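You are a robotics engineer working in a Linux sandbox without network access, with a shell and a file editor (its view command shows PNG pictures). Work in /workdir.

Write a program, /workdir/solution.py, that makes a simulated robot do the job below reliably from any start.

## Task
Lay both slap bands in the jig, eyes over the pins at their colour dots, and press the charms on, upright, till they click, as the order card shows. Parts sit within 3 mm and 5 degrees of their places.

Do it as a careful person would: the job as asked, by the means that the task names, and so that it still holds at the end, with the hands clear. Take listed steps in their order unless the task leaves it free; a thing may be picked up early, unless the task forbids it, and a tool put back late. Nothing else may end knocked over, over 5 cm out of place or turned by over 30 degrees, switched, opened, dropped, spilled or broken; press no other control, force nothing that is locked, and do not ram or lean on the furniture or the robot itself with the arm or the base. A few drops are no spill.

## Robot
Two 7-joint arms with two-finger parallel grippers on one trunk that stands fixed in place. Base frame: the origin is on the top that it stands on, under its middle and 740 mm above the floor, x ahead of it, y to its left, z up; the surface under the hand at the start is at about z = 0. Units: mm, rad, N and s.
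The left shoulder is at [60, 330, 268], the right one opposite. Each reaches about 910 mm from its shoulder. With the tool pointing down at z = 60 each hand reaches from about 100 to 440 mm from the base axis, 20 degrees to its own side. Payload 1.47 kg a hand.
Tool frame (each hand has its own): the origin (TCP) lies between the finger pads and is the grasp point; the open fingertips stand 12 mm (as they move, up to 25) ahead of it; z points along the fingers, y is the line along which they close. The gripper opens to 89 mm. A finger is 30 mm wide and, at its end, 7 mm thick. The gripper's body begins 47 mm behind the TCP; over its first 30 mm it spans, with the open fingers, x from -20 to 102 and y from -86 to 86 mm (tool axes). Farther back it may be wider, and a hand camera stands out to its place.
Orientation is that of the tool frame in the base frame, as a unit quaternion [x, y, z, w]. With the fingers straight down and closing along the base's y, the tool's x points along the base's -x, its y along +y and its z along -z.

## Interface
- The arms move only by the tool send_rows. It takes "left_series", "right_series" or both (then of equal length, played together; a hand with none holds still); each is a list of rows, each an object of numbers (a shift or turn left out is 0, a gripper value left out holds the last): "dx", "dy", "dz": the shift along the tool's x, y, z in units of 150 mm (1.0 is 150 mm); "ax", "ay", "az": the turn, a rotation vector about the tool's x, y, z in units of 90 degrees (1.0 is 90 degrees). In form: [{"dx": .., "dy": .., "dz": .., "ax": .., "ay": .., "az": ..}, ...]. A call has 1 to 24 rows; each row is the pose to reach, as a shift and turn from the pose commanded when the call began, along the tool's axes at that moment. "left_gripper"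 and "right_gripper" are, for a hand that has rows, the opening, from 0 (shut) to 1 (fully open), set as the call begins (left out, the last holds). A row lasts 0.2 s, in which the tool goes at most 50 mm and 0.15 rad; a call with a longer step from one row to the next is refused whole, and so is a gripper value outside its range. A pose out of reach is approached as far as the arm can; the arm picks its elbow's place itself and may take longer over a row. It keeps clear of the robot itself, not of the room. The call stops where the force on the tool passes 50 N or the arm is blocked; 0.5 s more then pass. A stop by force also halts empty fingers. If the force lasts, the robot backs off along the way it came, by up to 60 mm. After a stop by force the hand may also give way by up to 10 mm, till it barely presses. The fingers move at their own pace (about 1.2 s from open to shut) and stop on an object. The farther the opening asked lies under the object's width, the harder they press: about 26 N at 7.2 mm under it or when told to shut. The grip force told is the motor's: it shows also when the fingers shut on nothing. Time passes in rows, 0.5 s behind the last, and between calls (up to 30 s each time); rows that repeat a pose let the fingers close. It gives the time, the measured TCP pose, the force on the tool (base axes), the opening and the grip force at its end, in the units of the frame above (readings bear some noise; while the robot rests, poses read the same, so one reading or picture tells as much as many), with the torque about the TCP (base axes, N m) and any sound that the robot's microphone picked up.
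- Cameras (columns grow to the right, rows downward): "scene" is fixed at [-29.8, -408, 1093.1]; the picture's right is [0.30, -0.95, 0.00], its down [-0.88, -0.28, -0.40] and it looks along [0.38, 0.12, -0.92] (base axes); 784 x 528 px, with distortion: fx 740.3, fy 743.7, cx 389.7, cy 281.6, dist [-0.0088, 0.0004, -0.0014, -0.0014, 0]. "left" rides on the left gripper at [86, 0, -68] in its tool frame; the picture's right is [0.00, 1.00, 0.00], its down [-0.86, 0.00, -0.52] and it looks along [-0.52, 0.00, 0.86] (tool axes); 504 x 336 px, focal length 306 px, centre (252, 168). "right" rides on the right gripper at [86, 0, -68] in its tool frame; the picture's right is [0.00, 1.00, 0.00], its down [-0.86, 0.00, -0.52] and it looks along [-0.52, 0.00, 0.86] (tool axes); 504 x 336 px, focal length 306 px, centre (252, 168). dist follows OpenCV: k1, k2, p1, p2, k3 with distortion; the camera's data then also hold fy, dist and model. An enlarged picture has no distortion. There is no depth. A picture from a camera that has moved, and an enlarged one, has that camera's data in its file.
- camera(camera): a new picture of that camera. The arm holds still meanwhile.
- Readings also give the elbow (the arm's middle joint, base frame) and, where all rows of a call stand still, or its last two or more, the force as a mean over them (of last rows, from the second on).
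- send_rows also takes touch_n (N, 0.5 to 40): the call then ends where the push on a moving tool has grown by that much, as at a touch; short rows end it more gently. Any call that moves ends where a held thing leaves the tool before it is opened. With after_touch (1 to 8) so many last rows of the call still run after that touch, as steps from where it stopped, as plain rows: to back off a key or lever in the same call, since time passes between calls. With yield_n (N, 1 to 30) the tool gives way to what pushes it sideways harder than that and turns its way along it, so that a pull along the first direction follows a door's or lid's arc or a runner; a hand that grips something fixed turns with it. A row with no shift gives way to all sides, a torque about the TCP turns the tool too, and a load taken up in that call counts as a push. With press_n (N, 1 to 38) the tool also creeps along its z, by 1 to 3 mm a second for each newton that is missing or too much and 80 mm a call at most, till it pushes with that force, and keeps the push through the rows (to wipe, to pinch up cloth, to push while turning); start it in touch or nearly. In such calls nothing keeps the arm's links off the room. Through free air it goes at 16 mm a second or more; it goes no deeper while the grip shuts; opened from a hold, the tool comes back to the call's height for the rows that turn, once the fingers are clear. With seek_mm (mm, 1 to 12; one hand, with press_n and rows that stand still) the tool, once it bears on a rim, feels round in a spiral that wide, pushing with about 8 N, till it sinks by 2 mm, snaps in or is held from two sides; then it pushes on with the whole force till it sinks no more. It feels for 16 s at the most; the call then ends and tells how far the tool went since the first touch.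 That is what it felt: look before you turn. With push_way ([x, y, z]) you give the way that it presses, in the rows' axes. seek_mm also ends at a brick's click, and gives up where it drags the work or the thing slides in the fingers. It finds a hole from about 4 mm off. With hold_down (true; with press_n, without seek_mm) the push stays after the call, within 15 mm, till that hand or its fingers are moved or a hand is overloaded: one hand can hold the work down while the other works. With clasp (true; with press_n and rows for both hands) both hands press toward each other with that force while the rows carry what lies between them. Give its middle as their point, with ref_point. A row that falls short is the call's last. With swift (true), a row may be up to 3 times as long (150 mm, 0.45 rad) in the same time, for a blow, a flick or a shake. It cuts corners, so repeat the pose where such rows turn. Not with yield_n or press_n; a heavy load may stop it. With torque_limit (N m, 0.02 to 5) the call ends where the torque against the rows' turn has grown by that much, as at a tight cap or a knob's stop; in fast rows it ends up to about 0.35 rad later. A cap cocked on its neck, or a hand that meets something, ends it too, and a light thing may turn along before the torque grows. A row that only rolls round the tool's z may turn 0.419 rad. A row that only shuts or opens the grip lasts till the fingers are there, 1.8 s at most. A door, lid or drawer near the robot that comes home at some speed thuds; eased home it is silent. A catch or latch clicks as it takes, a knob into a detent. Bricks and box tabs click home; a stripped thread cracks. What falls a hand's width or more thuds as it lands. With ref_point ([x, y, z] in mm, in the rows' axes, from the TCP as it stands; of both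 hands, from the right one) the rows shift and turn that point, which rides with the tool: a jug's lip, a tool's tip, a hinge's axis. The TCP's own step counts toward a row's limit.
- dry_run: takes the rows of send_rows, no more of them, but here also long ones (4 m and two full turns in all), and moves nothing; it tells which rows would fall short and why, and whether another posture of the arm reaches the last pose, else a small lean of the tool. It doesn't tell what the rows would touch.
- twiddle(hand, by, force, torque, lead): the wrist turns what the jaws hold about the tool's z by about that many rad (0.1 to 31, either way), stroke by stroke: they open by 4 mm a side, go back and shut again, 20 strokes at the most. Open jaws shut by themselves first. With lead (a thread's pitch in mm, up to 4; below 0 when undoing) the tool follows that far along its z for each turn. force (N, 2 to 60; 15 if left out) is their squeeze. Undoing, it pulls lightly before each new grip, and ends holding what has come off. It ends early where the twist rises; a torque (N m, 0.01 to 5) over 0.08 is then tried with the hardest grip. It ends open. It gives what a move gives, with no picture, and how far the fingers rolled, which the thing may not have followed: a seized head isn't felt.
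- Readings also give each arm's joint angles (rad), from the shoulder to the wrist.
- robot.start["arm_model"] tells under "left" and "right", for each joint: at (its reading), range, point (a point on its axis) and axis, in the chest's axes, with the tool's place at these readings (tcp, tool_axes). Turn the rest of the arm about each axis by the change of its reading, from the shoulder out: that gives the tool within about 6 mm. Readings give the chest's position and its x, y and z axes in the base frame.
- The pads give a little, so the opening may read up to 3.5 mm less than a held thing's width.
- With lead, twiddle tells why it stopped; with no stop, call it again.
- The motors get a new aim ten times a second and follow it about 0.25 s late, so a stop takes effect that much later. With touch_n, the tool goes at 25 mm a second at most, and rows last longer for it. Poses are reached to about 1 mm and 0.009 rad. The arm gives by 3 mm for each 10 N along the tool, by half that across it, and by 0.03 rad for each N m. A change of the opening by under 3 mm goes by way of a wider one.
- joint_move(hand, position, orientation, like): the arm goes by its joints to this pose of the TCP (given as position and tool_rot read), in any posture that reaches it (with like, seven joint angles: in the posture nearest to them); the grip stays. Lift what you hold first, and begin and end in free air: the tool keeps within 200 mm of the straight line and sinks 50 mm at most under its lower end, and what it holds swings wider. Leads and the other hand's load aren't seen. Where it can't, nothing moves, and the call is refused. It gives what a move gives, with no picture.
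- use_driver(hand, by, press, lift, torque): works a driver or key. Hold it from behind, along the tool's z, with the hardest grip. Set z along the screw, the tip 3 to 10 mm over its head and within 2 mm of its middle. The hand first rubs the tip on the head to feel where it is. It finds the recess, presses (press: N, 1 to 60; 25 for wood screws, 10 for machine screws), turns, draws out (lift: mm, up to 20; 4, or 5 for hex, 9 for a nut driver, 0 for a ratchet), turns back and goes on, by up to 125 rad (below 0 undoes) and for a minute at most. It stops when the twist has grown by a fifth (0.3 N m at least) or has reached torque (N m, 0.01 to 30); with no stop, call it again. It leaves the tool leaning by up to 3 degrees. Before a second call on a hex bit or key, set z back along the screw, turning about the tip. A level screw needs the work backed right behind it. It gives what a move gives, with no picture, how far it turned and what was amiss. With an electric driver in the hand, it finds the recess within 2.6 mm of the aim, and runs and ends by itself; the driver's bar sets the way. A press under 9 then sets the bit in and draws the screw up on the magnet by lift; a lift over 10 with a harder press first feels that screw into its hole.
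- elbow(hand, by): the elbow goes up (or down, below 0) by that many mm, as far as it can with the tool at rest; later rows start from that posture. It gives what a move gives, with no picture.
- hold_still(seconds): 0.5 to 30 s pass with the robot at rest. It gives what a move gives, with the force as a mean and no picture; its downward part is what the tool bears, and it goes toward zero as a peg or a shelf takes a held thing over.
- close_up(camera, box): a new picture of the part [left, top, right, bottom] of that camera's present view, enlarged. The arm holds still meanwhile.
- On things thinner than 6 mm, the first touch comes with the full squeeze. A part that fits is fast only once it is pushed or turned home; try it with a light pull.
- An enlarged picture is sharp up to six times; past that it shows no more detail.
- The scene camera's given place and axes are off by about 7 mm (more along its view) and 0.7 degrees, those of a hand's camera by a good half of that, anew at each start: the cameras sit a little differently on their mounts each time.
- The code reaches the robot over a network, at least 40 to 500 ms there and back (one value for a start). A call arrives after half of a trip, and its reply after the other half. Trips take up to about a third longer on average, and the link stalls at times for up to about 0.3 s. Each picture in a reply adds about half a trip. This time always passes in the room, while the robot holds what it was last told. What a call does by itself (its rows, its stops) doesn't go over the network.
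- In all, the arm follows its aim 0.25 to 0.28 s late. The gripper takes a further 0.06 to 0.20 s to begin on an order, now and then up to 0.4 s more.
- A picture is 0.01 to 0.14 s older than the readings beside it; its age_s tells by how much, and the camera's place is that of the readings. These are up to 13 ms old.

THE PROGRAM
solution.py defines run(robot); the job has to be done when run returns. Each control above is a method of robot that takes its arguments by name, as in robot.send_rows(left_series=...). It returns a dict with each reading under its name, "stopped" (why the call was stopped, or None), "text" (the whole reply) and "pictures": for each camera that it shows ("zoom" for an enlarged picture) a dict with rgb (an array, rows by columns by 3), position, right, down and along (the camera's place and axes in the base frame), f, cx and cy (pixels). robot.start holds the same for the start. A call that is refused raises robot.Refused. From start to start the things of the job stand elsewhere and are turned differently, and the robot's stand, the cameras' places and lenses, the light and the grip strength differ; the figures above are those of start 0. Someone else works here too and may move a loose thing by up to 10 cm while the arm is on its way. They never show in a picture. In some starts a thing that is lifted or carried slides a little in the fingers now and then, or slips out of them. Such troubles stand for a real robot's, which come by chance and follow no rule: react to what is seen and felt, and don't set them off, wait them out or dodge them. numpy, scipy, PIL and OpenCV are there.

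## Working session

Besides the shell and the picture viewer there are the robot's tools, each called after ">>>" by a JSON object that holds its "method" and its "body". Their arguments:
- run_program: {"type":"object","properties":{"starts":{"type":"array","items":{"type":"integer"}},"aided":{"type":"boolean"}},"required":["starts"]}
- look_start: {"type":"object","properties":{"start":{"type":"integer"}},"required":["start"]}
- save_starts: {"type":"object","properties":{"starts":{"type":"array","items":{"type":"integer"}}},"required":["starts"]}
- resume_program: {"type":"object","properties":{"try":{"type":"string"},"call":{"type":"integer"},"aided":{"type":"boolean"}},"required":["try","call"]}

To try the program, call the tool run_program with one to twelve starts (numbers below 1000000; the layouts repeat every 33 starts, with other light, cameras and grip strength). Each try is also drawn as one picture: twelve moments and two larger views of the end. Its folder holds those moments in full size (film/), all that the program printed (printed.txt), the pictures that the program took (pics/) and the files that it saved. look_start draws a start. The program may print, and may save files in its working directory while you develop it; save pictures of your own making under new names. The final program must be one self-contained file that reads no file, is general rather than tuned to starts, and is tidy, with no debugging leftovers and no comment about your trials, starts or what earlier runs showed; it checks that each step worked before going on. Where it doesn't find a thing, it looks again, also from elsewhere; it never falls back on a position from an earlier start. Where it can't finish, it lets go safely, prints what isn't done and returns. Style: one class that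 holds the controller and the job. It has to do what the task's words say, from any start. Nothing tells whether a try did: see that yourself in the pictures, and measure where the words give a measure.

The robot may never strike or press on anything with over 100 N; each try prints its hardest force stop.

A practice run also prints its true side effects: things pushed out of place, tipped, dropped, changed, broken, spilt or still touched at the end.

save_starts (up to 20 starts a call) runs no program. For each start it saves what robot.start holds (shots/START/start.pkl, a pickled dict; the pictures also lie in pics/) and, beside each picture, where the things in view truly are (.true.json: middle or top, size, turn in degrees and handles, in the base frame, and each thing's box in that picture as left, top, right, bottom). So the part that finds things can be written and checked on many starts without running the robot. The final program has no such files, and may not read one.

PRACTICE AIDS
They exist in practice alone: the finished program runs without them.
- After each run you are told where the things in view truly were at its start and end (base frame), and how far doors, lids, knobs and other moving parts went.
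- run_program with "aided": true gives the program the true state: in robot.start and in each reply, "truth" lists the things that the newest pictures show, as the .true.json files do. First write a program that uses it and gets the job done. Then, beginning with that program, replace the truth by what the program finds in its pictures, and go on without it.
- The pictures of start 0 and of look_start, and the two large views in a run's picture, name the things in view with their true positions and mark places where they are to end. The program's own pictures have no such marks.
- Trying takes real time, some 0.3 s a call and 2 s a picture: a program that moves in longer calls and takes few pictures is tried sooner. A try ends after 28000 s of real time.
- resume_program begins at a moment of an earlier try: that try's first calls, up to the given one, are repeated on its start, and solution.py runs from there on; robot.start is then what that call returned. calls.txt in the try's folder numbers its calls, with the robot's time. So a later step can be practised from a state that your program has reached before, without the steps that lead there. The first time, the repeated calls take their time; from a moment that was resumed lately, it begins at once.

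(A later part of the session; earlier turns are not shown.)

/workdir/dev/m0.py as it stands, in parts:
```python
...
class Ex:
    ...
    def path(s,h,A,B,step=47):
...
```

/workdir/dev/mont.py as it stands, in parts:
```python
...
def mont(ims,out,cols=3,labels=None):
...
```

>>> {"method": "run_program", "body": {"starts": [0,4,6,13,16,19,28,34], "aided": true}}

```text
start 0: the program ran to its end; ended at 84 s after 59 calls; force stops 0; side effects: none; picture: runs/010_start0/film.png
truly, at the start (base frame, mm): band jig middle [260.0, -245.0, 14.0], turned 75.0 degrees; slap band middle [161.0, 47.0, 18.0], turned -62.0 degrees; slap band middle [219.0, -533.0, 18.0], turned -95.0 degrees; heart charm middle [395.0, -645.0, 12.0], turned 155.0 degrees; letter m charm middle [425.0, 218.0, 5.0], turned 164.0 degrees; letter a charm middle [452.0, -532.0, 5.0], turned 85.0 degrees; letter m charm middle [509.0, 39.0, 5.0], turned -138.0 degrees; letter a charm middle [291.0, -609.0, 10.0], turned 85.0 degrees; letter n charm middle [469.0, -144.0, 5.0], turned -148.0 degrees; heart charm middle [392.0, -505.0, 12.0], turned 10.0 degrees; star charm middle [308.0, 62.0, 12.0], turned 27.0 degrees; letter b charm middle [267.0, -713.0, 5.0], turned -75.0 degrees; letter r charm middle [459.0, -58.0, 5.0], turned 96.0 degrees; letter a charm middle [280.0, -535.0, 5.0], turned -83.0 degrees; letter v charm middle [326.0, 102.0, 12.0], turned -64.0 degrees; letter o charm middle [326.0, -498.0, 12.0], turned -45.0 degrees
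truly, at the end (base frame, mm): band jig middle [260.0, -245.0, 14.0], turned 75.0 degrees; slap band middle [161.0, 47.0, 18.0], turned -62.0 degrees; slap band middle [219.0, -533.0, 18.0], turned -95.0 degrees; heart charm middle [395.0, -645.0, 12.0], turned 155.0 degrees; letter m charm middle [425.0, 218.0, 5.0], turned 164.0 degrees; letter a charm middle [452.0, -532.0, 5.0], turned 85.0 degrees; letter m charm middle [509.0, 39.0, 5.0], turned -138.0 degrees; letter a charm middle [291.0, -609.0, 10.0], turned 85.0 degrees; letter n charm middle [469.0, -144.0, 5.0], turned -148.0 degrees; heart charm middle [392.0, -505.0, 12.0], turned 10.0 degrees; star charm middle [308.0, 62.0, 12.0], turned 27.0 degrees; letter b charm middle [267.0, -713.0, 5.0], turned -75.0 degrees; letter r charm middle [459.0, -58.0, 5.0], turned 96.0 degrees; letter a charm middle [280.0, -535.0, 5.0], turned -83.0 degrees; letter v charm middle [326.0, 102.0, 12.0], turned -64.0 degrees; letter o charm middle [326.0, -498.0, 12.0], turned -45.0 degrees

start 4: the program ran to its end; ended at 82 s after 59 calls; force stops 0; side effects: none; picture: runs/010_start4/film.png
truly, at the start (base frame, mm): band jig middle [303.0, -150.0, 14.0], turned -90.0 degrees; slap band middle [112.0, 40.0, 18.0], turned -74.0 degrees; slap band middle [161.0, -449.0, 18.0], turned -93.0 degrees; heart charm middle [444.0, -547.0, 10.0], turned -55.0 degrees; letter a charm middle [428.0, -496.0, 12.0], turned 64.0 degrees; letter m charm middle [454.0, 135.0, 5.0], turned 56.0 degrees; letter a charm middle [321.0, -522.0, 10.0], turned 131.0 degrees; letter n charm middle [471.0, -125.0, 5.0], turned 22.0 degrees; heart charm middle [445.0, -405.0, 9.0], turned -92.0 degrees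; star charm middle [322.0, 146.0, 12.0], turned -56.0 degrees; letter r charm middle [405.0, 174.0, 12.0], turned -96.0 degrees; letter a charm middle [354.0, -456.0, 12.0], turned -68.0 degrees; letter v charm middle [353.0, 200.0, 12.0], turned -156.0 degrees; letter o charm middle [285.0, -340.0, 5.0], turned 156.0 degrees; star charm middle [332.0, 33.0, 12.0], turned -134.0 degrees; order card middle [600.0, -135.0, 133.0], turned -91.0 degrees
truly, at the end (base frame, mm): band jig middle [303.0, -150.0, 14.0], turned -90.0 degrees; slap band middle [112.0, 40.0, 18.0], turned -74.0 degrees; slap band middle [161.0, -449.0, 18.0], turned -93.0 degrees; heart charm middle [444.0, -547.0, 10.0], turned -55.0 degrees; letter m charm middle [403.0, 306.0, 5.0], turned -117.0 degrees; letter a charm middle [428.0, -496.0, 12.0], turned 64.0 degrees; letter m charm middle [454.0, 135.0, 5.0], turned 56.0 degrees; letter a charm middle [321.0, -522.0, 10.0], turned 131.0 degrees; letter n charm middle [471.0, -125.0, 5.0], turned 22.0 degrees; heart charm middle [445.0, -405.0, 9.0], turned -92.0 degrees; star charm middle [322.0, 146.0, 12.0], turned -56.0 degrees; letter r charm middle [405.0, 174.0, 12.0], turned -96.0 degrees; letter a charm middle [354.0, -456.0, 12.0], turned -68.0 degrees; letter v charm middle [353.0, 200.0, 12.0], turned -156.0 degrees; letter o charm middle [285.0, -340.0, 5.0], turned 156.0 degrees; star charm middle [332.0, 33.0, 12.0], turned -134.0 degrees

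start 6: the program ran to its end; ended at 90 s after 57 calls; force stops 0; side effects: none; picture: runs/010_start6/film.png
truly, at the start (base frame, mm): band jig middle [340.0, 250.0, 14.0], turned 180.0 degrees; slap band middle [184.0, 514.0, 18.0], turned -73.0 degrees; heart charm middle [383.0, -243.0, 5.0], turned -124.0 degrees; letter m charm middle [398.0, 589.0, 12.0], turned 34.0 degrees; letter a charm middle [518.0, -84.0, 5.0], turned -60.0 degrees; letter m charm middle [514.0, 597.0, 5.0], turned 31.0 degrees; letter a charm middle [291.0, -108.0, 10.0], turned -43.0 degrees; letter n charm middle [481.0, 378.0, 5.0], turned 173.0 degrees; heart charm middle [379.0, 1.0, 12.0], turned -56.0 degrees; star charm middle [320.0, 439.0, 12.0], turned -63.0 degrees; letter b charm middle [326.0, -152.0, 12.0], turned -129.0 degrees; letter r charm middle [458.0, 460.0, 5.0], turned 80.0 degrees; letter a charm middle [310.0, -50.0, 12.0], turned -30.0 degrees; letter v charm middle [307.0, 500.0, 12.0], turned -53.0 degrees; letter o charm middle [291.0, -3.0, 10.0], turned -81.0 degrees; star charm middle [309.0, 393.0, 12.0], turned 65.0 degrees
truly, at the end (base frame, mm): band jig middle [340.0, 250.0, 14.0], turned 180.0 degrees; slap band middle [184.0, 514.0, 18.0], turned -73.0 degrees; slap band middle [112.0, 1.0, 18.0], turned -88.0 degrees; heart charm middle [383.0, -243.0, 5.0], turned -124.0 degrees; letter m charm middle [398.0, 589.0, 12.0], turned 34.0 degrees; letter a charm middle [518.0, -84.0, 5.0], turned -60.0 degrees; letter m charm middle [514.0, 597.0, 5.0], turned 31.0 degrees; letter a charm middle [291.0, -108.0, 10.0], turned -43.0 degrees; letter n charm middle [481.0, 378.0, 5.0], turned 173.0 degrees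; heart charm middle [379.0, 1.0, 12.0], turned -56.0 degrees; star charm middle [320.0, 439.0, 12.0], turned -63.0 degrees; letter b charm middle [326.0, -152.0, 12.0], turned -129.0 degrees; letter r charm middle [458.0, 460.0, 5.0], turned 80.0 degrees; letter a charm middle [310.0, -50.0, 12.0], turned -30.0 degrees; letter v charm middle [307.0, 500.0, 12.0], turned -53.0 degrees; letter o charm middle [291.0, -3.0, 10.0], turned -81.0 degrees

start 13: the program ran to its end; ended at 88 s after 59 calls; force stops 0; side effects: none; picture: runs/010_start13/film.png
truly, at the start (base frame, mm): band jig middle [289.0, 278.0, 14.0], turned 173.0 degrees; slap band middle [153.0, 518.0, 18.0], turned -81.0 degrees; slap band middle [110.0, 2.0, 18.0], turned -74.0 degrees; heart charm middle [406.0, -197.0, 10.0], turned 48.0 degrees; letter m charm middle [483.0, 743.0, 5.0], turned 173.0 degrees; letter a charm middle [476.0, -92.0, 5.0], turned -149.0 degrees; letter m charm middle [493.0, 521.0, 5.0], turned -30.0 degrees; letter a charm middle [282.0, -104.0, 10.0], turned 131.0 degrees; letter n charm middle [454.0, 464.0, 5.0], turned -63.0 degrees; heart charm middle [400.0, -21.0, 12.0], turned 90.0 degrees; star charm middle [349.0, 546.0, 12.0], turned 86.0 degrees; letter b charm middle [296.0, -204.0, 10.0], turned -87.0 degrees; letter r charm middle [445.0, 508.0, 5.0], turned 159.0 degrees; letter a charm middle [316.0, -75.0, 12.0], turned -67.0 degrees; letter v charm middle [291.0, 733.0, 5.0], turned 144.0 degrees; letter o charm middle [349.0, -28.0, 12.0], turned 145.0 degrees
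truly, at the end (base frame, mm): band jig middle [289.0, 278.0, 14.0], turned 173.0 degrees; slap band middle [153.0, 518.0, 18.0], turned -81.0 degrees; slap band middle [110.0, 2.0, 18.0], turned -74.0 degrees; heart charm middle [406.0, -197.0, 10.0], turned 48.0 degrees; letter m charm middle [483.0, 743.0, 5.0], turned 173.0 degrees; letter a charm middle [476.0, -92.0, 5.0], turned -149.0 degrees; letter m charm middle [493.0, 521.0, 5.0], turned -30.0 degrees; letter a charm middle [282.0, -104.0, 10.0], turned 131.0 degrees; letter n charm middle [454.0, 464.0, 5.0], turned -63.0 degrees; heart charm middle [400.0, -21.0, 12.0], turned 90.0 degrees; star charm middle [349.0, 546.0, 12.0], turned 86.0 degrees; letter r charm middle [445.0, 508.0, 5.0], turned 159.0 degrees; letter a charm middle [316.0, -75.0, 12.0], turned -67.0 degrees; letter v charm middle [291.0, 733.0, 5.0], turned 144.0 degrees; letter o charm middle [349.0, -28.0, 12.0], turned 145.0 degrees; star charm middle [312.0, 489.0, 12.0], turned -105.0 degrees

start 16: the program ran to its end; ended at 89 s after 62 calls; force stops 0; side effects: none; picture: runs/010_start16/film.png
truly, at the start (base frame, mm): band jig middle [283.0, 221.0, 14.0], turned 7.0 degrees; slap band middle [222.0, 488.0, 18.0], turned -93.0 degrees; slap band middle [195.0, -53.0, 18.0], turned -90.0 degrees; heart charm middle [489.0, -222.0, 5.0], turned -105.0 degrees; letter m charm middle [470.0, 630.0, 5.0], turned 98.0 degrees; letter a charm middle [466.0, -63.0, 5.0], turned 106.0 degrees; letter m charm middle [509.0, 530.0, 5.0], turned 149.0 degrees; letter a charm middle [290.0, -119.0, 9.0], turned 5.0 degrees; letter n charm middle [408.0, 453.0, 12.0], turned 71.0 degrees; heart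 charm middle [514.0, 0.0, 5.0], turned 172.0 degrees; star charm middle [315.0, 563.0, 12.0], turned -55.0 degrees; letter b charm middle [273.0, -277.0, 5.0], turned 106.0 degrees; letter r charm middle [370.0, 568.0, 12.0], turned -40.0 degrees; letter a charm middle [325.0, -50.0, 12.0], turned -68.0 degrees; letter v charm middle [281.0, 573.0, 10.0], turned -132.0 degrees; letter o charm middle [290.0, 5.0, 9.0], turned 120.0 degrees
truly, at the end (base frame, mm): band jig middle [283.0, 221.0, 14.0], turned 7.0 degrees; slap band middle [222.0, 488.0, 18.0], turned -93.0 degrees; slap band middle [195.0, -53.0, 18.0], turned -90.0 degrees; heart charm middle [489.0, -222.0, 5.0], turned -105.0 degrees; letter m charm middle [470.0, 630.0, 5.0], turned 98.0 degrees; letter a charm middle [466.0, -63.0, 5.0], turned 106.0 degrees; letter m charm middle [509.0, 530.0, 5.0], turned 149.0 degrees; letter a charm middle [290.0, -119.0, 9.0], turned 5.0 degrees; letter n charm middle [408.0, 453.0, 12.0], turned 71.0 degrees; heart charm middle [514.0, 0.0, 5.0], turned 172.0 degrees; star charm middle [315.0, 563.0, 12.0], turned -55.0 degrees; letter b charm middle [273.0, -277.0, 5.0], turned 106.0 degrees; letter r charm middle [370.0, 568.0, 12.0], turned -40.0 degrees; letter a charm middle [325.0, -50.0, 12.0], turned -68.0 degrees; letter v charm middle [281.0, 573.0, 10.0], turned -132.0 degrees; letter o charm middle [290.0, 5.0, 9.0], turned 120.0 degrees

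start 19: the program ran to its end; ended at 86 s after 58 calls; force stops 0; side effects: none; picture: runs/010_start19/film.png
truly, at the start (base frame, mm): band jig middle [307.0, -114.0, 14.0], turned -178.0 degrees; slap band middle [236.0, 296.0, 18.0], turned -85.0 degrees; slap band middle [200.0, -369.0, 18.0], turned -101.0 degrees; heart charm middle [525.0, -443.0, 5.0], turned 136.0 degrees; letter m charm middle [420.0, 426.0, 5.0], turned -152.0 degrees; letter a charm middle [366.0, -422.0, 12.0], turned 6.0 degrees; letter m charm middle [441.0, 329.0, 5.0], turned -23.0 degrees; letter a charm middle [291.0, -423.0, 12.0], turned 50.0 degrees; letter n charm middle [335.0, 28.0, 5.0], turned -39.0 degrees; heart charm middle [395.0, -313.0, 12.0], turned -69.0 degrees; star charm middle [329.0, 239.0, 12.0], turned -44.0 degrees; letter b charm middle [391.0, -554.0, 5.0], turned 93.0 degrees; letter r charm middle [523.0, 244.0, 5.0], turned 5.0 degrees; letter a charm middle [331.0, -351.0, 12.0], turned -81.0 degrees; letter v charm middle [296.0, 323.0, 12.0], turned 174.0 degrees; letter o charm middle [343.0, -300.0, 12.0], turned -58.0 degrees
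truly, at the end (base frame, mm): band jig middle [307.0, -114.0, 14.0], turned -178.0 degrees; slap band middle [236.0, 296.0, 18.0], turned -85.0 degrees; slap band middle [200.0, -369.0, 18.0], turned -101.0 degrees; heart charm middle [525.0, -443.0, 5.0], turned 136.0 degrees; letter m charm middle [420.0, 426.0, 5.0], turned -152.0 degrees; letter a charm middle [366.0, -422.0, 12.0], turned 6.0 degrees; letter m charm middle [441.0, 329.0, 5.0], turned -23.0 degrees; letter a charm middle [291.0, -423.0, 12.0], turned 50.0 degrees; letter n charm middle [335.0, 28.0, 5.0], turned -39.0 degrees; heart charm middle [395.0, -313.0, 12.0], turned -69.0 degrees; star charm middle [329.0, 239.0, 12.0], turned -44.0 degrees; letter b charm middle [391.0, -554.0, 5.0], turned 93.0 degrees; letter r charm middle [523.0, 244.0, 5.0], turned 5.0 degrees; letter a charm middle [331.0, -351.0, 12.0], turned -81.0 degrees; letter v charm middle [296.0, 323.0, 12.0], turned 174.0 degrees; letter o charm middle [343.0, -300.0, 12.0], turned -58.0 degrees

start 28: the program ran to its end; ended at 77 s after 55 calls; force stops 0; side effects: none; picture: runs/010_start28/film.png
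truly, at the start (base frame, mm): band jig middle [330.0, -233.0, 14.0], turned 145.0 degrees; slap band middle [121.0, -74.0, 18.0], turned -85.0 degrees; slap band middle [171.0, -566.0, 18.0], turned -59.0 degrees; heart charm middle [373.0, -690.0, 5.0], turned 4.0 degrees; letter m charm middle [292.0, 224.0, 5.0], turned -158.0 degrees; letter a charm middle [420.0, -568.0, 9.0], turned -140.0 degrees; letter m charm middle [570.0, -6.0, 5.0], turned 100.0 degrees; letter a charm middle [316.0, -603.0, 12.0], turned 140.0 degrees; letter n charm middle [467.0, -13.0, 5.0], turned -93.0 degrees; heart charm middle [423.0, -467.0, 10.0], turned -2.0 degrees; star charm middle [291.0, 50.0, 10.0], turned 42.0 degrees; letter b charm middle [297.0, -714.0, 5.0], turned 94.0 degrees; letter r charm middle [380.0, 50.0, 12.0], turned -44.0 degrees; letter a charm middle [297.0, -528.0, 10.0], turned 122.0 degrees; letter v charm middle [363.0, 156.0, 12.0], turned -52.0 degrees; letter o charm middle [312.0, -474.0, 12.0], turned 32.0 degrees
truly, at the end (base frame, mm): band jig middle [330.0, -233.0, 14.0], turned 145.0 degrees; slap band middle [121.0, -74.0, 18.0], turned -85.0 degrees; slap band middle [171.0, -566.0, 18.0], turned -59.0 degrees; letter m charm middle [292.0, 224.0, 5.0], turned -158.0 degrees; letter m charm middle [570.0, -6.0, 5.0], turned 100.0 degrees; letter n charm middle [467.0, -13.0, 5.0], turned -93.0 degrees; heart charm middle [423.0, -467.0, 10.0], turned -2.0 degrees; star charm middle [291.0, 50.0, 10.0], turned 42.0 degrees; letter b charm middle [297.0, -714.0, 5.0], turned 94.0 degrees; letter r charm middle [380.0, 50.0, 12.0], turned -44.0 degrees; letter v charm middle [363.0, 156.0, 12.0], turned -52.0 degrees; star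 charm middle [326.0, -1.0, 12.0], turned -100.0 degrees; band rest middle [171.0, -566.0, 8.0], turned -59.0 degrees; beading board middle [359.0, -526.0, 4.0], turned -92.0 degrees

start 34: the program ran to its end; ended at 75 s after 53 calls; force stops 0; side effects: none; picture: runs/010_start34/film.png
truly, at the start (base frame, mm): band jig middle [279.0, -133.0, 14.0], turned -173.0 degrees; slap band middle [215.0, 153.0, 18.0], turned -69.0 degrees; slap band middle [182.0, -408.0, 18.0], turned -83.0 degrees; heart charm middle [483.0, -634.0, 5.0], turned 14.0 degrees; letter m charm middle [437.0, 268.0, 5.0], turned -10.0 degrees; letter a charm middle [400.0, -567.0, 12.0], turned 117.0 degrees; letter m charm middle [410.0, 322.0, 5.0], turned -43.0 degrees; letter a charm middle [351.0, -511.0, 12.0], turned -63.0 degrees; letter n charm middle [485.0, 44.0, 5.0], turned 161.0 degrees; heart charm middle [408.0, -406.0, 12.0], turned -74.0 degrees; star charm middle [312.0, 160.0, 12.0], turned -179.0 degrees; letter b charm middle [235.0, -608.0, 5.0], turned -163.0 degrees; letter r charm middle [601.0, 89.0, 5.0], turned 8.0 degrees; letter a charm middle [342.0, -461.0, 12.0], turned -59.0 degrees; letter v charm middle [359.0, 254.0, 12.0], turned -86.0 degrees; letter o charm middle [352.0, -407.0, 12.0], turned -57.0 degrees
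truly, at the end (base frame, mm): band jig middle [279.0, -133.0, 14.0], turned -173.0 degrees; slap band middle [215.0, 153.0, 18.0], turned -69.0 degrees; slap band middle [182.0, -408.0, 18.0], turned -83.0 degrees; heart charm middle [483.0, -634.0, 5.0], turned 14.0 degrees; letter m charm middle [437.0, 268.0, 5.0], turned -10.0 degrees; letter a charm middle [400.0, -567.0, 12.0], turned 117.0 degrees; letter a charm middle [351.0, -511.0, 12.0], turned -63.0 degrees; letter n charm middle [485.0, 44.0, 5.0], turned 161.0 degrees; heart charm middle [408.0, -406.0, 12.0], turned -74.0 degrees; letter b charm middle [235.0, -608.0, 5.0], turned -163.0 degrees; letter r charm middle [601.0, 89.0, 5.0], turned 8.0 degrees; letter a charm middle [342.0, -461.0, 12.0], turned -59.0 degrees; letter o charm middle [352.0, -407.0, 12.0], turned -57.0 degrees; bead dish middle [348.0, -728.0, 20.0], turned -90.0 degrees; band rest middle [182.0, -408.0, 8.0], turned -83.0 degrees; bead dish middle [308.0, 416.0, 20.0], turned -90.0 degrees
```

```bash
cd /workdir; ls; ls dev runs; cat dev/m0.py
```

```text
dev
pics
plot_layouts.py
runs
shots
solution.py
start0
v
dev:
base.py
geo.py
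geo9.pkl
m0.py
mock0.py
mont.py
rect.py
showshots.py
truth.py

runs:
002_start1
004_start9
005_start9
006_start9
007_start9
008_start1
008_start5
008_start9
009_start0
009_start13
009_start16
009_start19
009_start28
009_start34
009_start4
009_start6
010_start0
010_start13
010_start16
010_start19
010_start28
010_start34
010_start4
010_start6
import numpy as np, cv2, pickle, time, os
from types import SimpleNamespace as Thing
from scipy.spatial.transform import Rotation
HANDS=('left','right'); SIDE={'left':1,'right':-1}
def wrap(a): return (a+np.pi)%(2*np.pi)-np.pi
def turn(v): return Rotation.from_rotvec(v).as_matrix()
def frame(p=(0,0,0),R=np.eye(3)):
    T=np.eye(4);T[:3,:3]=R;T[:3,3]=p;return T
def tool(p,yaw,pitch=0.):
    return frame(p,turn([0,0,yaw])@np.diag([1.,-1,-1])@turn([0,pitch,0]))
def heading(T): return np.arctan2(T[0,1],-T[1,1])
inv=np.linalg.inv
rad=np.radians
class Ex:
    def __init__(s,robot):
        s.robot=robot;s.now=robot.start;s.shots=[];s.log=open('log.txt','w')
        s.base={h:np.array(robot.start['arm_model'][h]['point'][0][:2]) for h in HANDS}
        s.mount={}
        for h in HANDS:
            p=robot.start['pictures'][h];s.mount[h]=inv(s.pose(h))@frame(p['position'],np.c_[p['right'],p['down'],p['along']])
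    def say(s,*a): print(*a,file=s.log,flush=True)
    def pose(s,h): return frame(s.now[h+'_position'],Rotation.from_quat(s.now[h+'_tool_rot']).as_matrix())
    def bearing(s,h,p): return np.arctan2(*(p[:2]-s.base[h])[::-1])
    def path(s,h,A,B,step=47):
        a,b=A[:3,3],B[:3,3];ya,yb=heading(A),heading(B);za,zb=s.bearing(h,a),s.bearing(h,b)
        d=wrap(yb-zb)-wrap(ya-za)+zb-za
        w=Rotation.from_matrix((turn([0,0,d])@A[:3,:3]).T@B[:3,:3]).as_rotvec();lean=np.linalg.norm(w)
        P=np.linspace(a,b,60);v=P[:,:2]-s.base[h];r=np.linalg.norm(v,axis=1)
        P[:,:2]=s.base[h]+v*np.maximum(1,min(r[0],r[-1],300)/r)[:,None]
        L=np.r_[0,np.cumsum(np.linalg.norm(np.diff(P,axis=0),axis=1))]
        n=int(max(1,np.ceil(L[-1]/step),np.ceil((abs(d)+lean)/.145)))
        return [frame([np.interp(t*L[-1],L,c) for c in P.T],turn([0,0,d*t])@A[:3,:3]@turn(w*t)) for t in np.arange(1,n+1)/n]
    def rows(s,A,poses):
        o=[]
        for T in poses:
            D=inv(A)@T;v=np.r_[D[:3,3]/150,Rotation.from_matrix(D[:3,:3]).as_rotvec()/(np.pi/2)]
            o.append(dict(zip(('dx','dy','dz','ax','ay','az'),map(float,v))))
        return o
    def go(s,goals,grip=None,step=44,hold=0,**k):
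        P={h:s.path(h,s.pose(h),T,step) for h,T in goals.items()};n=max(map(len,P.values()))+hold
        P={h:p+[p[-1]]*(n-len(p)) for h,p in P.items()};A={h:s.pose(h) for h in P}
        for i in range(0,n,20):
            a={h+'_series':s.rows(A[h],P[h][i:i+20]) for h in P}
            if grip is not None: a.update({h+'_gripper':grip/89 for h in P})
            s.now=s.robot.send_rows(**a,**k);A={h:P[h][i:i+20][-1] for h in P}
            ex=s.extra(s.now)
            if s.now['stopped'] or 'reach' in s.now['text']: break
        for h,T in goals.items(): s.say('go',h,np.round(T[:3,3],1),round(np.degrees(heading(T))),'->',s.now[h+'_position'],'F',s.now[h+'_wrist_force'],'w',s.now[h+'_width'],s.now[h+'_gripper_force'],'t',s.now['time'],ex)
        return s.now
    def extra(s,r):
        return [l[:170] for l in r['text'].split('\n') if not l.startswith(('time','left_','right_','chest','head')) and 'allow a turn' not in l]
    def dry(s,h,T):
        P=s.path(h,s.pose(h),T,150);P=P[::-1][::max(1,-(-len(P)//12))][::-1]
        return s.robot.dry_run(**{h+'_series':s.rows(s.pose(h),P)})['text']
    def snap(s,h,tag,box=(0,0,504,336)):
        r=s.robot.close_up(camera=h,box=[int(b) for b in box])
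        s.shots.append(dict(tag=tag,cam=h,box=box,pic=r['pictures']['zoom'],read={k:v for k,v in s.now.items() if k not in('pictures','text')}))
        return r
    def zoom(s,h,tag,X,mag=6):
        v=(inv(s.pose(h)@s.mount[h])@np.r_[X,1])[:3];u=np.array([252,168])+305.6*v[:2]/v[2]
        w=np.array([252,168])/mag;u=np.clip(u,w,np.array([504,336])-w)
        return s.snap(h,tag,np.round(np.r_[u-w,u+w]))
    def still(s,t=.5): s.now=s.robot.hold_still(seconds=t)
    def at(s,h,C,yaw,pitch):
        T=tool([0,0,0],yaw,pitch);T[:3,3]=np.array(C)-T[:3,:3]@s.mount[h][:3,3];return T
    def aim(s,h,X,dist,yaw,pitch,el=rad(26)):
        R=tool([0,0,0],yaw,pitch)[:3,:3];return s.at(h,np.array(X)-R@np.array([-np.sin(el),0,np.cos(el)])*dist,yaw,pitch)
    def park(s,h): return tool([110,SIDE[h]*720,300],SIDE[h]*rad(0))
    def save(s): pickle.dump(s.shots,open('shots.pkl','wb'))
```

```bash
cd /workdir; cat solution.py; cat runs/010_start0/log.txt | head -150
```

```text
import numpy as np, cv2, pickle, time, os
from types import SimpleNamespace as Thing
from scipy.spatial.transform import Rotation
HANDS=('left','right'); SIDE={'left':1,'right':-1}
def wrap(a): return (a+np.pi)%(2*np.pi)-np.pi
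def turn(v): return Rotation.from_rotvec(v).as_matrix()
def frame(p=(0,0,0),R=np.eye(3)):
    T=np.eye(4);T[:3,:3]=R;T[:3,3]=p;return T
def tool(p,yaw,pitch=0.):
    return frame(p,turn([0,0,yaw])@np.diag([1.,-1,-1])@turn([0,pitch,0]))
def heading(T): return np.arctan2(T[0,1],-T[1,1])
inv=np.linalg.inv
rad=np.radians
class Ex:
    def __init__(s,robot):
        s.robot=robot;s.now=robot.start;s.shots=[];s.log=open('log.txt','w')
        s.base={h:np.array(robot.start['arm_model'][h]['point'][0][:2]) for h in HANDS}
        s.mount={}
        for h in HANDS:
            p=robot.start['pictures'][h];s.mount[h]=inv(s.pose(h))@frame(p['position'],np.c_[p['right'],p['down'],p['along']])
    def say(s,*a): print(*a,file=s.log,flush=True)
    def pose(s,h): return frame(s.now[h+'_position'],Rotation.from_quat(s.now[h+'_tool_rot']).as_matrix())
    def bearing(s,h,p): return np.arctan2(*(p[:2]-s.base[h])[::-1])
    def path(s,h,A,B,step=47):
        a,b=A[:3,3],B[:3,3];ya,yb=heading(A),heading(B);za,zb=s.bearing(h,a),s.bearing(h,b)
        d=wrap(yb-zb)-wrap(ya-za)+zb-za
        w=Rotation.from_matrix((turn([0,0,d])@A[:3,:3]).T@B[:3,:3]).as_rotvec();lean=np.linalg.norm(w)
        P=np.linspace(a,b,60);v=P[:,:2]-s.base[h];r=np.linalg.norm(v,axis=1)
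        P[:,:2]=s.base[h]+v*np.maximum(1,min(r[0],r[-1],300)/r)[:,None]
        L=np.r_[0,np.cumsum(np.linalg.norm(np.diff(P,axis=0),axis=1))]
        n=int(max(1,np.ceil(L[-1]/step),np.ceil((abs(d)+lean)/.145)))
        return [frame([np.interp(t*L[-1],L,c) for c in P.T],turn([0,0,d*t])@A[:3,:3]@turn(w*t)) for t in np.arange(1,n+1)/n]
    def rows(s,A,poses):
        o=[]
        for T in poses:
            D=inv(A)@T;v=np.r_[D[:3,3]/150,Rotation.from_matrix(D[:3,:3]).as_rotvec()/(np.pi/2)]
            o.append(dict(zip(('dx','dy','dz','ax','ay','az'),map(float,v))))
        return o
    def go(s,goals,grip=None,step=44,hold=0,**k):
        P={h:s.path(h,s.pose(h),T,step) for h,T in goals.items()};n=max(map(len,P.values()))+hold
        P={h:p+[p[-1]]*(n-len(p)) for h,p in P.items()};A={h:s.pose(h) for h in P}
        for i in range(0,n,20):
            a={h+'_series':s.rows(A[h],P[h][i:i+20]) for h in P}
            if grip is not None: a.update({h+'_gripper':grip/89 for h in P})
            s.now=s.robot.send_rows(**a,**k);A={h:P[h][i:i+20][-1] for h in P}
            ex=s.extra(s.now)
            if s.now['stopped'] or 'reach' in s.now['text']: break
        for h,T in goals.items(): s.say('go',h,np.round(T[:3,3],1),round(np.degrees(heading(T))),'->',s.now[h+'_position'],'F',s.now[h+'_wrist_force'],'w',s.now[h+'_width'],s.now[h+'_gripper_force'],'t',s.now['time'],ex)
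        return s.now
    def extra(s,r):
        return [l[:170] for l in r['text'].split('\n') if not l.startswith(('time','left_','right_','chest','head')) and 'allow a turn' not in l]
    def dry(s,h,T):
        P=s.path(h,s.pose(h),T,150);P=P[::-1][::max(1,-(-len(P)//12))][::-1]
        return s.robot.dry_run(**{h+'_series':s.rows(s.pose(h),P)})['text']
    def snap(s,h,tag,box=(0,0,504,336)):
        r=s.robot.close_up(camera=h,box=[int(b) for b in box])
        s.shots.append(dict(tag=tag,cam=h,box=box,pic=r['pictures']['zoom'],read={k:v for k,v in s.now.items() if k not in('pictures','text')}))
        return r
    def zoom(s,h,tag,X,mag=6):
        v=(inv(s.pose(h)@s.mount[h])@np.r_[X,1])[:3];u=np.array([252,168])+305.6*v[:2]/v[2]
        w=np.array([252,168])/mag;u=np.clip(u,w,np.array([504,336])-w)
        return s.snap(h,tag,np.round(np.r_[u-w,u+w]))
    def still(s,t=.5): s.now=s.robot.hold_still(seconds=t)
    def at(s,h,C,yaw,pitch):
        T=tool([0,0,0],yaw,pitch);T[:3,3]=np.array(C)-T[:3,:3]@s.mount[h][:3,3];return T
    def aim(s,h,X,dist,yaw,pitch,el=rad(26)):
        R=tool([0,0,0],yaw,pitch)[:3,:3];return s.at(h,np.array(X)-R@np.array([-np.sin(el),0,np.cos(el)])*dist,yaw,pitch)
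    def park(s,h): return tool([110,SIDE[h]*720,300],SIDE[h]*rad(0))
    def save(s): pickle.dump(s.shots,open('shots.pkl','wb'))
def run(robot):
    e=Ex(robot);T0=time.time();known={}
    for t in robot.start['truth']:
        if 'jig' in t['name']: jig=t
    seen=[]
    for y in (160,420,660):
        e.go({h:e.at(h,[385,SIDE[h]*y,440],-SIDE[h]*np.pi/2,rad(24)) for h in HANDS},hold=1)
        for h in HANDS:
            r=e.snap(h,'survey')
            for t in r['truth']:
                if 'charm' in t['name'] and 'box' in t and t['centre'] not in seen and 15<t['box'][1]<215:
                    seen.append(t['centre']);e.zoom(h,'charm',t['centre'],6);e.shots[-1]['truth']=t
        if y==420:
            for h in HANDS: e.snap(h,'fingers89',(0,200,204,336));e.snap(h,'fingers89',(300,200,504,336))
            e.go({h:e.pose(h) for h in HANDS},grip=34)
            for h in HANDS: e.snap(h,'fingers34',(132,176,372,336))
            e.go({h:e.pose(h) for h in HANDS},grip=89)
    e.go({h:e.park(h) for h in HANDS})
    J=np.array(jig['centre'],float);J[2]=20
    e.say('real',time.time()-T0,e.now['time'])
    near='left' if J[1]>0 else 'right'
    for h in HANDS:
        az=e.bearing(h,J)
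        for roll,pitch in [(-120,0),(-60,22),(0,0),(60,-10),(120,20)]:
            T=e.aim(h,J,300,az+rad(roll),rad(pitch))
            d=e.dry(h,T);e.say(d)
            if 'short' in d: continue
            e.go({h:T},hold=2);e.snap(h,'jig')
        if h==near:
            e.go({h:e.at(h,[290,J[1],330],np.pi,rad(-22))},hold=1);e.snap(h,'card')
            for b in [(60,80,255,210),(250,80,445,210),(60,170,255,300),(250,170,445,300)]: e.snap(h,'cardz',b)
        e.go({h:e.park(h)})
    A=e.pose('left');B=A@frame([30,0,0],turn([.01,.02,.1]))
    try:
        e.now=robot.send_rows(left_series=e.rows(A,[B]+[B@frame(R=turn([0,0,-.41*i])) for i in range(1,9)]));e.say('roll ok',e.extra(e.now),e.now['left_joint angles'],e.now['time'])
    except robot.Refused as x: e.say('refused',x)
    e.save();e.say('real',time.time()-T0,e.now['time'])
go left [383.9 211.7 342.5] -90 -> [382.8, 211.7, 343.7] F [-1.0, -0.3, 0.9] w 88.7 0.1 t 8.9 []
go right [ 385.9 -212.3  343.1] 90 -> [385.7, -212.3, 343.1] F [0.6, 0.3, 0.3] w 88.9 0.0 t 8.9 []
go left [383.9 471.7 342.5] -90 -> [384.8, 472.0, 342.0] F [-0.1, 0.2, -0.6] w 88.7 0.1 t 11.7 []
go right [ 385.9 -472.3  343.1] 90 -> [383.4, -472.2, 346.0] F [-0.3, 0.3, 0.9] w 88.9 0.1 t 11.7 []
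go left [384.8 472.  342. ] -90 -> [384.8, 472.0, 341.9] F [0.5, 0.5, 0.3] w 33.7 0.0 t 15.3 []
go right [ 383.4 -472.2  346. ] 90 -> [383.5, -471.4, 346.0] F [-0.5, 0.4, -1.1] w 33.7 0.2 t 15.3 []
go left [384.8 472.  341.9] -90 -> [384.8, 472.0, 341.8] F [-0.3, 0.4, 0.8] w 88.8 0.0 t 17.7 []
go right [ 383.5 -471.4  346. ] 90 -> [383.4, -471.4, 346.1] F [-0.2, 0.0, 0.0] w 88.4 0.0 t 17.7 []
go left [383.9 711.7 342.5] -90 -> [384.2, 710.9, 342.7] F [-0.6, -0.2, -0.1] w 88.8 0.1 t 19.8 []
go right [ 385.9 -712.3  343.1] 90 -> [386.9, -713.8, 340.4] F [0.7, -0.4, 0.2] w 88.4 0.1 t 19.8 []
go left [110. 720. 300.] 0 -> [108.2, 717.7, 298.6] F [-0.2, -0.6, 0.3] w 88.8 0.1 t 24.0 []
go right [ 110. -720.  300.] 0 -> [110.5, -719.7, 298.9] F [-0.5, 0.5, 0.6] w 88.4 0.0 t 24.0 []
real 40.66982054710388 24.0
left hand would fall short: row 12 (row 12: the arm would meet the other arm; short by 90.0 mm and 5.672 rad; no clear posture reaches the last pose from here; it does with the tool turned by [-0.14, 0.209, 0.0] rad about the base axes)
every row is in reach
go left [ 281.5 -218.4  223.7] -131 -> [282.8, -217.8, 226.9] F [-0.5, -0.5, -0.1] w 88.8 0.1 t 32.1 []
every row is in reach
go left [ 273.6 -287.5  221.6] -71 -> [272.9, -286.6, 223.3] F [-0.5, -0.2, 1.0] w 88.8 0.1 t 36.6 []
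every row is in reach
go left [ 337.3 -260.9  210.8] -11 -> [336.5, -260.8, 211.8] F [0.2, -0.6, -0.1] w 88.8 0.1 t 40.0 []
every row is in reach
go left [ 243.2 -266.2  224.7] 49 -> [243.3, -267.1, 224.6] F [0.8, 0.0, -0.3] w 88.8 0.2 t 44.0 []
go left [110. 720. 300.] 0 -> [112.1, 721.3, 297.6] F [0.1, -0.5, 0.1] w 88.8 0.0 t 51.4 []
every row is in reach
go right [ 253.7 -288.9  222.3] -97 -> [255.4, -289.1, 221.0] F [-1.0, 0.0, 0.3] w 88.4 0.0 t 55.1 []
every row is in reach
go right [ 231.7 -224.8  224.2] -37 -> [229.7, -224.5, 226.9] F [-0.9, -0.5, 1.0] w 88.4 0.1 t 58.8 []
every row is in reach
go right [ 301.1 -228.5  222.3] 23 -> [301.4, -228.3, 221.7] F [0.6, 0.1, -1.2] w 88.4 0.0 t 62.4 []
every row is in reach
go right [ 270.5 -166.9  211.6] 83 -> [270.4, -167.1, 211.4] F [0.3, -0.8, 0.7] w 88.4 0.0 t 65.8 []
every row is in reach
go right [ 282.6 -260.9  225.3] 143 -> [282.6, -260.9, 225.8] F [0.3, 0.7, 0.3] w 88.4 0.0 t 69.7 []
go right [ 396.1 -244.1  300.3] 180 -> [396.0, -243.9, 299.7] F [-0.4, -0.4, -0.5] w 88.4 0.0 t 72.9 []
go right [ 110. -720.  300.] 0 -> [109.7, -721.0, 299.3] F [-0.1, 0.5, 0.6] w 88.4 0.1 t 81.1 []
roll ok [] [0.4, -1.23, -0.988, 2.03, -0.976, 1.876, 2.672] 83.6
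real 130.0727834701538 83.6
```

```bash
cd /workdir; cat dev/mont.py dev/showshots.py dev/truth.py; grep -h real runs/010_*/log.txt; grep -h "roll ok\|refused" runs/010_*/log.txt; python3 -c "
import pickle
for s in [0,4,6,13,16,19,28,34]:
    S=pickle.load(open(f'runs/010_start{s}/shots.pkl','rb'))
    from collections import Counter
    print(s,Counter(x['tag'] for x in S))
"
```

```text
import sys,cv2,numpy as np,glob
def mont(ims,out,cols=3,labels=None):
    h=max(i.shape[0] for i in ims);w=max(i.shape[1] for i in ims)
    L=[]
    for k,i in enumerate(ims):
        a=np.zeros((h,w,3),np.uint8);a[:i.shape[0],:i.shape[1]]=i if i.ndim==3 else i[...,None]
        if labels: cv2.putText(a,str(labels[k]),(3,14),0,.45,(0,0,0),3);cv2.putText(a,str(labels[k]),(3,14),0,.45,(255,255,255),1)
        L.append(a)
    while len(L)%cols: L.append(L[0]*0)
    cv2.imwrite(out,np.vstack([np.hstack(L[k:k+cols]) for k in range(0,len(L),cols)]))
if __name__=='__main__':
    fs=sys.argv[3:]
    mont([cv2.imread(f) for f in fs],sys.argv[1],int(sys.argv[2]),[f.split('/')[-1] for f in fs])
import sys,pickle,cv2
sys.path.insert(0,'/workdir/dev')
from mont import mont
S=pickle.load(open(sys.argv[1]+'/shots.pkl','rb'))
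idx=eval(sys.argv[2]) if len(sys.argv)>2 else range(len(S))
mont([S[i]['pic']['rgb'][...,::-1] for i in idx],'/workdir/v/a.png',3,[f"{i} {S[i]['tag']}" for i in idx])
import json,numpy as np
def things(i):
    out=[]
    for c in ['scene','left','right']:
        for t in json.load(open(f'/workdir/shots/{i%33}/pics/000_{c}.true.json'))['things']:
            if not any(o['name']==t['name'] and o['centre']==t['centre'] for o in out): out.append(t)
    return out
real 40.66982054710388 24.0
real 130.0727834701538 83.6
real 40.68216514587402 23.5
real 126.66997838020325 87.9
real 37.84946417808533 22.3
real 130.80054831504822 89.2
real 35.83224844932556 21.7
real 122.47192931175232 85.9
real 37.51887607574463 23.8
real 107.9968729019165 77.0
real 43.176833152770996 24.6
real 113.9770245552063 74.6
real 41.48223829269409 23.1
real 123.91127729415894 81.7
real 39.42771935462952 24.8
real 128.49061012268066 89.4
roll ok [] [0.4, -1.23, -0.988, 2.03, -0.976, 1.876, 2.672] 83.6
roll ok [] [-0.981, -0.304, -0.347, 2.128, -0.086, 1.285, 1.89] 87.9
roll ok [] [-0.991, -0.307, -0.339, 2.128, -0.086, 1.29, 1.892] 89.2
roll ok [] [0.225, -1.0, -1.03, 2.059, -0.815, 1.682, 2.536] 85.9
roll ok [] [-0.26, -0.518, -0.906, 2.115, -0.393, 1.363, 2.166] 77.0
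roll ok [] [-0.496, -0.398, -0.742, 2.119, -0.258, 1.319, 2.051] 74.6
roll ok [] [0.147, -0.878, -1.054, 2.07, -0.726, 1.585, 2.454] 81.7
roll ok [] [0.504, 0.609, -2.162, 2.096, 0.525, 1.435, 1.353] 89.4
0 Counter({'jig': 9, 'survey': 6, 'fingers89': 4, 'cardz': 4, 'fingers34': 2, 'card': 1})
4 Counter({'jig': 9, 'survey': 6, 'fingers89': 4, 'cardz': 4, 'fingers34': 2, 'card': 1})
6 Counter({'jig': 7, 'survey': 6, 'fingers89': 4, 'cardz': 4, 'fingers34': 2, 'card': 1})
13 Counter({'jig': 8, 'survey': 6, 'fingers89': 4, 'cardz': 4, 'fingers34': 2, 'card': 1})
16 Counter({'jig': 10, 'survey': 6, 'fingers89': 4, 'cardz': 4, 'fingers34': 2, 'card': 1})
19 Counter({'jig': 9, 'survey': 6, 'fingers89': 4, 'cardz': 4, 'fingers34': 2, 'card': 1})
28 Counter({'jig': 7, 'survey': 6, 'fingers89': 4, 'cardz': 4, 'fingers34': 2, 'card': 1})
34 Counter({'survey': 6, 'jig': 6, 'fingers89': 4, 'cardz': 4, 'fingers34': 2, 'card': 1})
```

```bash
cd /workdir; python3 - <<'E'
import pickle,sys
sys.path.insert(0,'dev')
from mont import mont
ims=[];lab=[]
for s in [0,4]:
    S=pickle.load(open(f'runs/010_start{s}/shots.pkl','rb'))
    for x in S:
        if x['tag']=='survey': ims.append(x['pic']['rgb'][...,::-1]);lab.append(f"{s} {x['cam']}")
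    print(S[0]['read'].keys()); print(S[0]['read'].get('truth',[None])[:2])
mont(ims,'v/a.png',3,lab)
E
```

```text
dict_keys(['stopped', 'time', 'left_position', 'left_tool_rot', 'left_wrist_force', 'left_moment', 'left_width', 'left_gripper_force', 'left_joint angles', 'left_elbow', 'right_position', 'right_tool_rot', 'right_wrist_force', 'right_moment', 'right_width', 'right_gripper_force', 'right_joint angles', 'right_elbow', "left joints allow a turn about the tool's z of", "right joints allow a turn about the tool's z of", 'chest position', 'chest axes', 'truth'])
[{'name': 'band jig', 'centre': [260.0, -245.0, 14.0], 'size': [280.0, 150.0, 28.0], 'yaw': 75.0, 'tilt': 0, 'foot_top_z': [0.0, 28.0]}, {'name': 'slap band', 'centre': [161.0, 47.0, 18.0], 'size': [230.0, 25.0, 3.0], 'yaw': -62.0, 'tilt': 0, 'foot_top_z': [16.0, 19.0]}]
dict_keys(['stopped', 'time', 'left_position', 'left_tool_rot', 'left_wrist_force', 'left_moment', 'left_width', 'left_gripper_force', 'left_joint angles', 'left_elbow', 'right_position', 'right_tool_rot', 'right_wrist_force', 'right_moment', 'right_width', 'right_gripper_force', 'right_joint angles', 'right_elbow', "left joints allow a turn about the tool's z of", "right joints allow a turn about the tool's z of", 'chest position', 'chest axes', 'truth'])
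[{'name': 'band jig', 'centre': [303.0, -150.0, 14.0], 'size': [280.0, 150.0, 28.0], 'yaw': -90.0, 'tilt': 0, 'foot_top_z': [0.0, 28.0]}, {'name': 'slap band', 'centre': [112.0, 40.0, 18.0], 'size': [230.0, 25.0, 3.0], 'yaw': -74.0, 'tilt': 0, 'foot_top_z': [16.0, 19.0]}]
```

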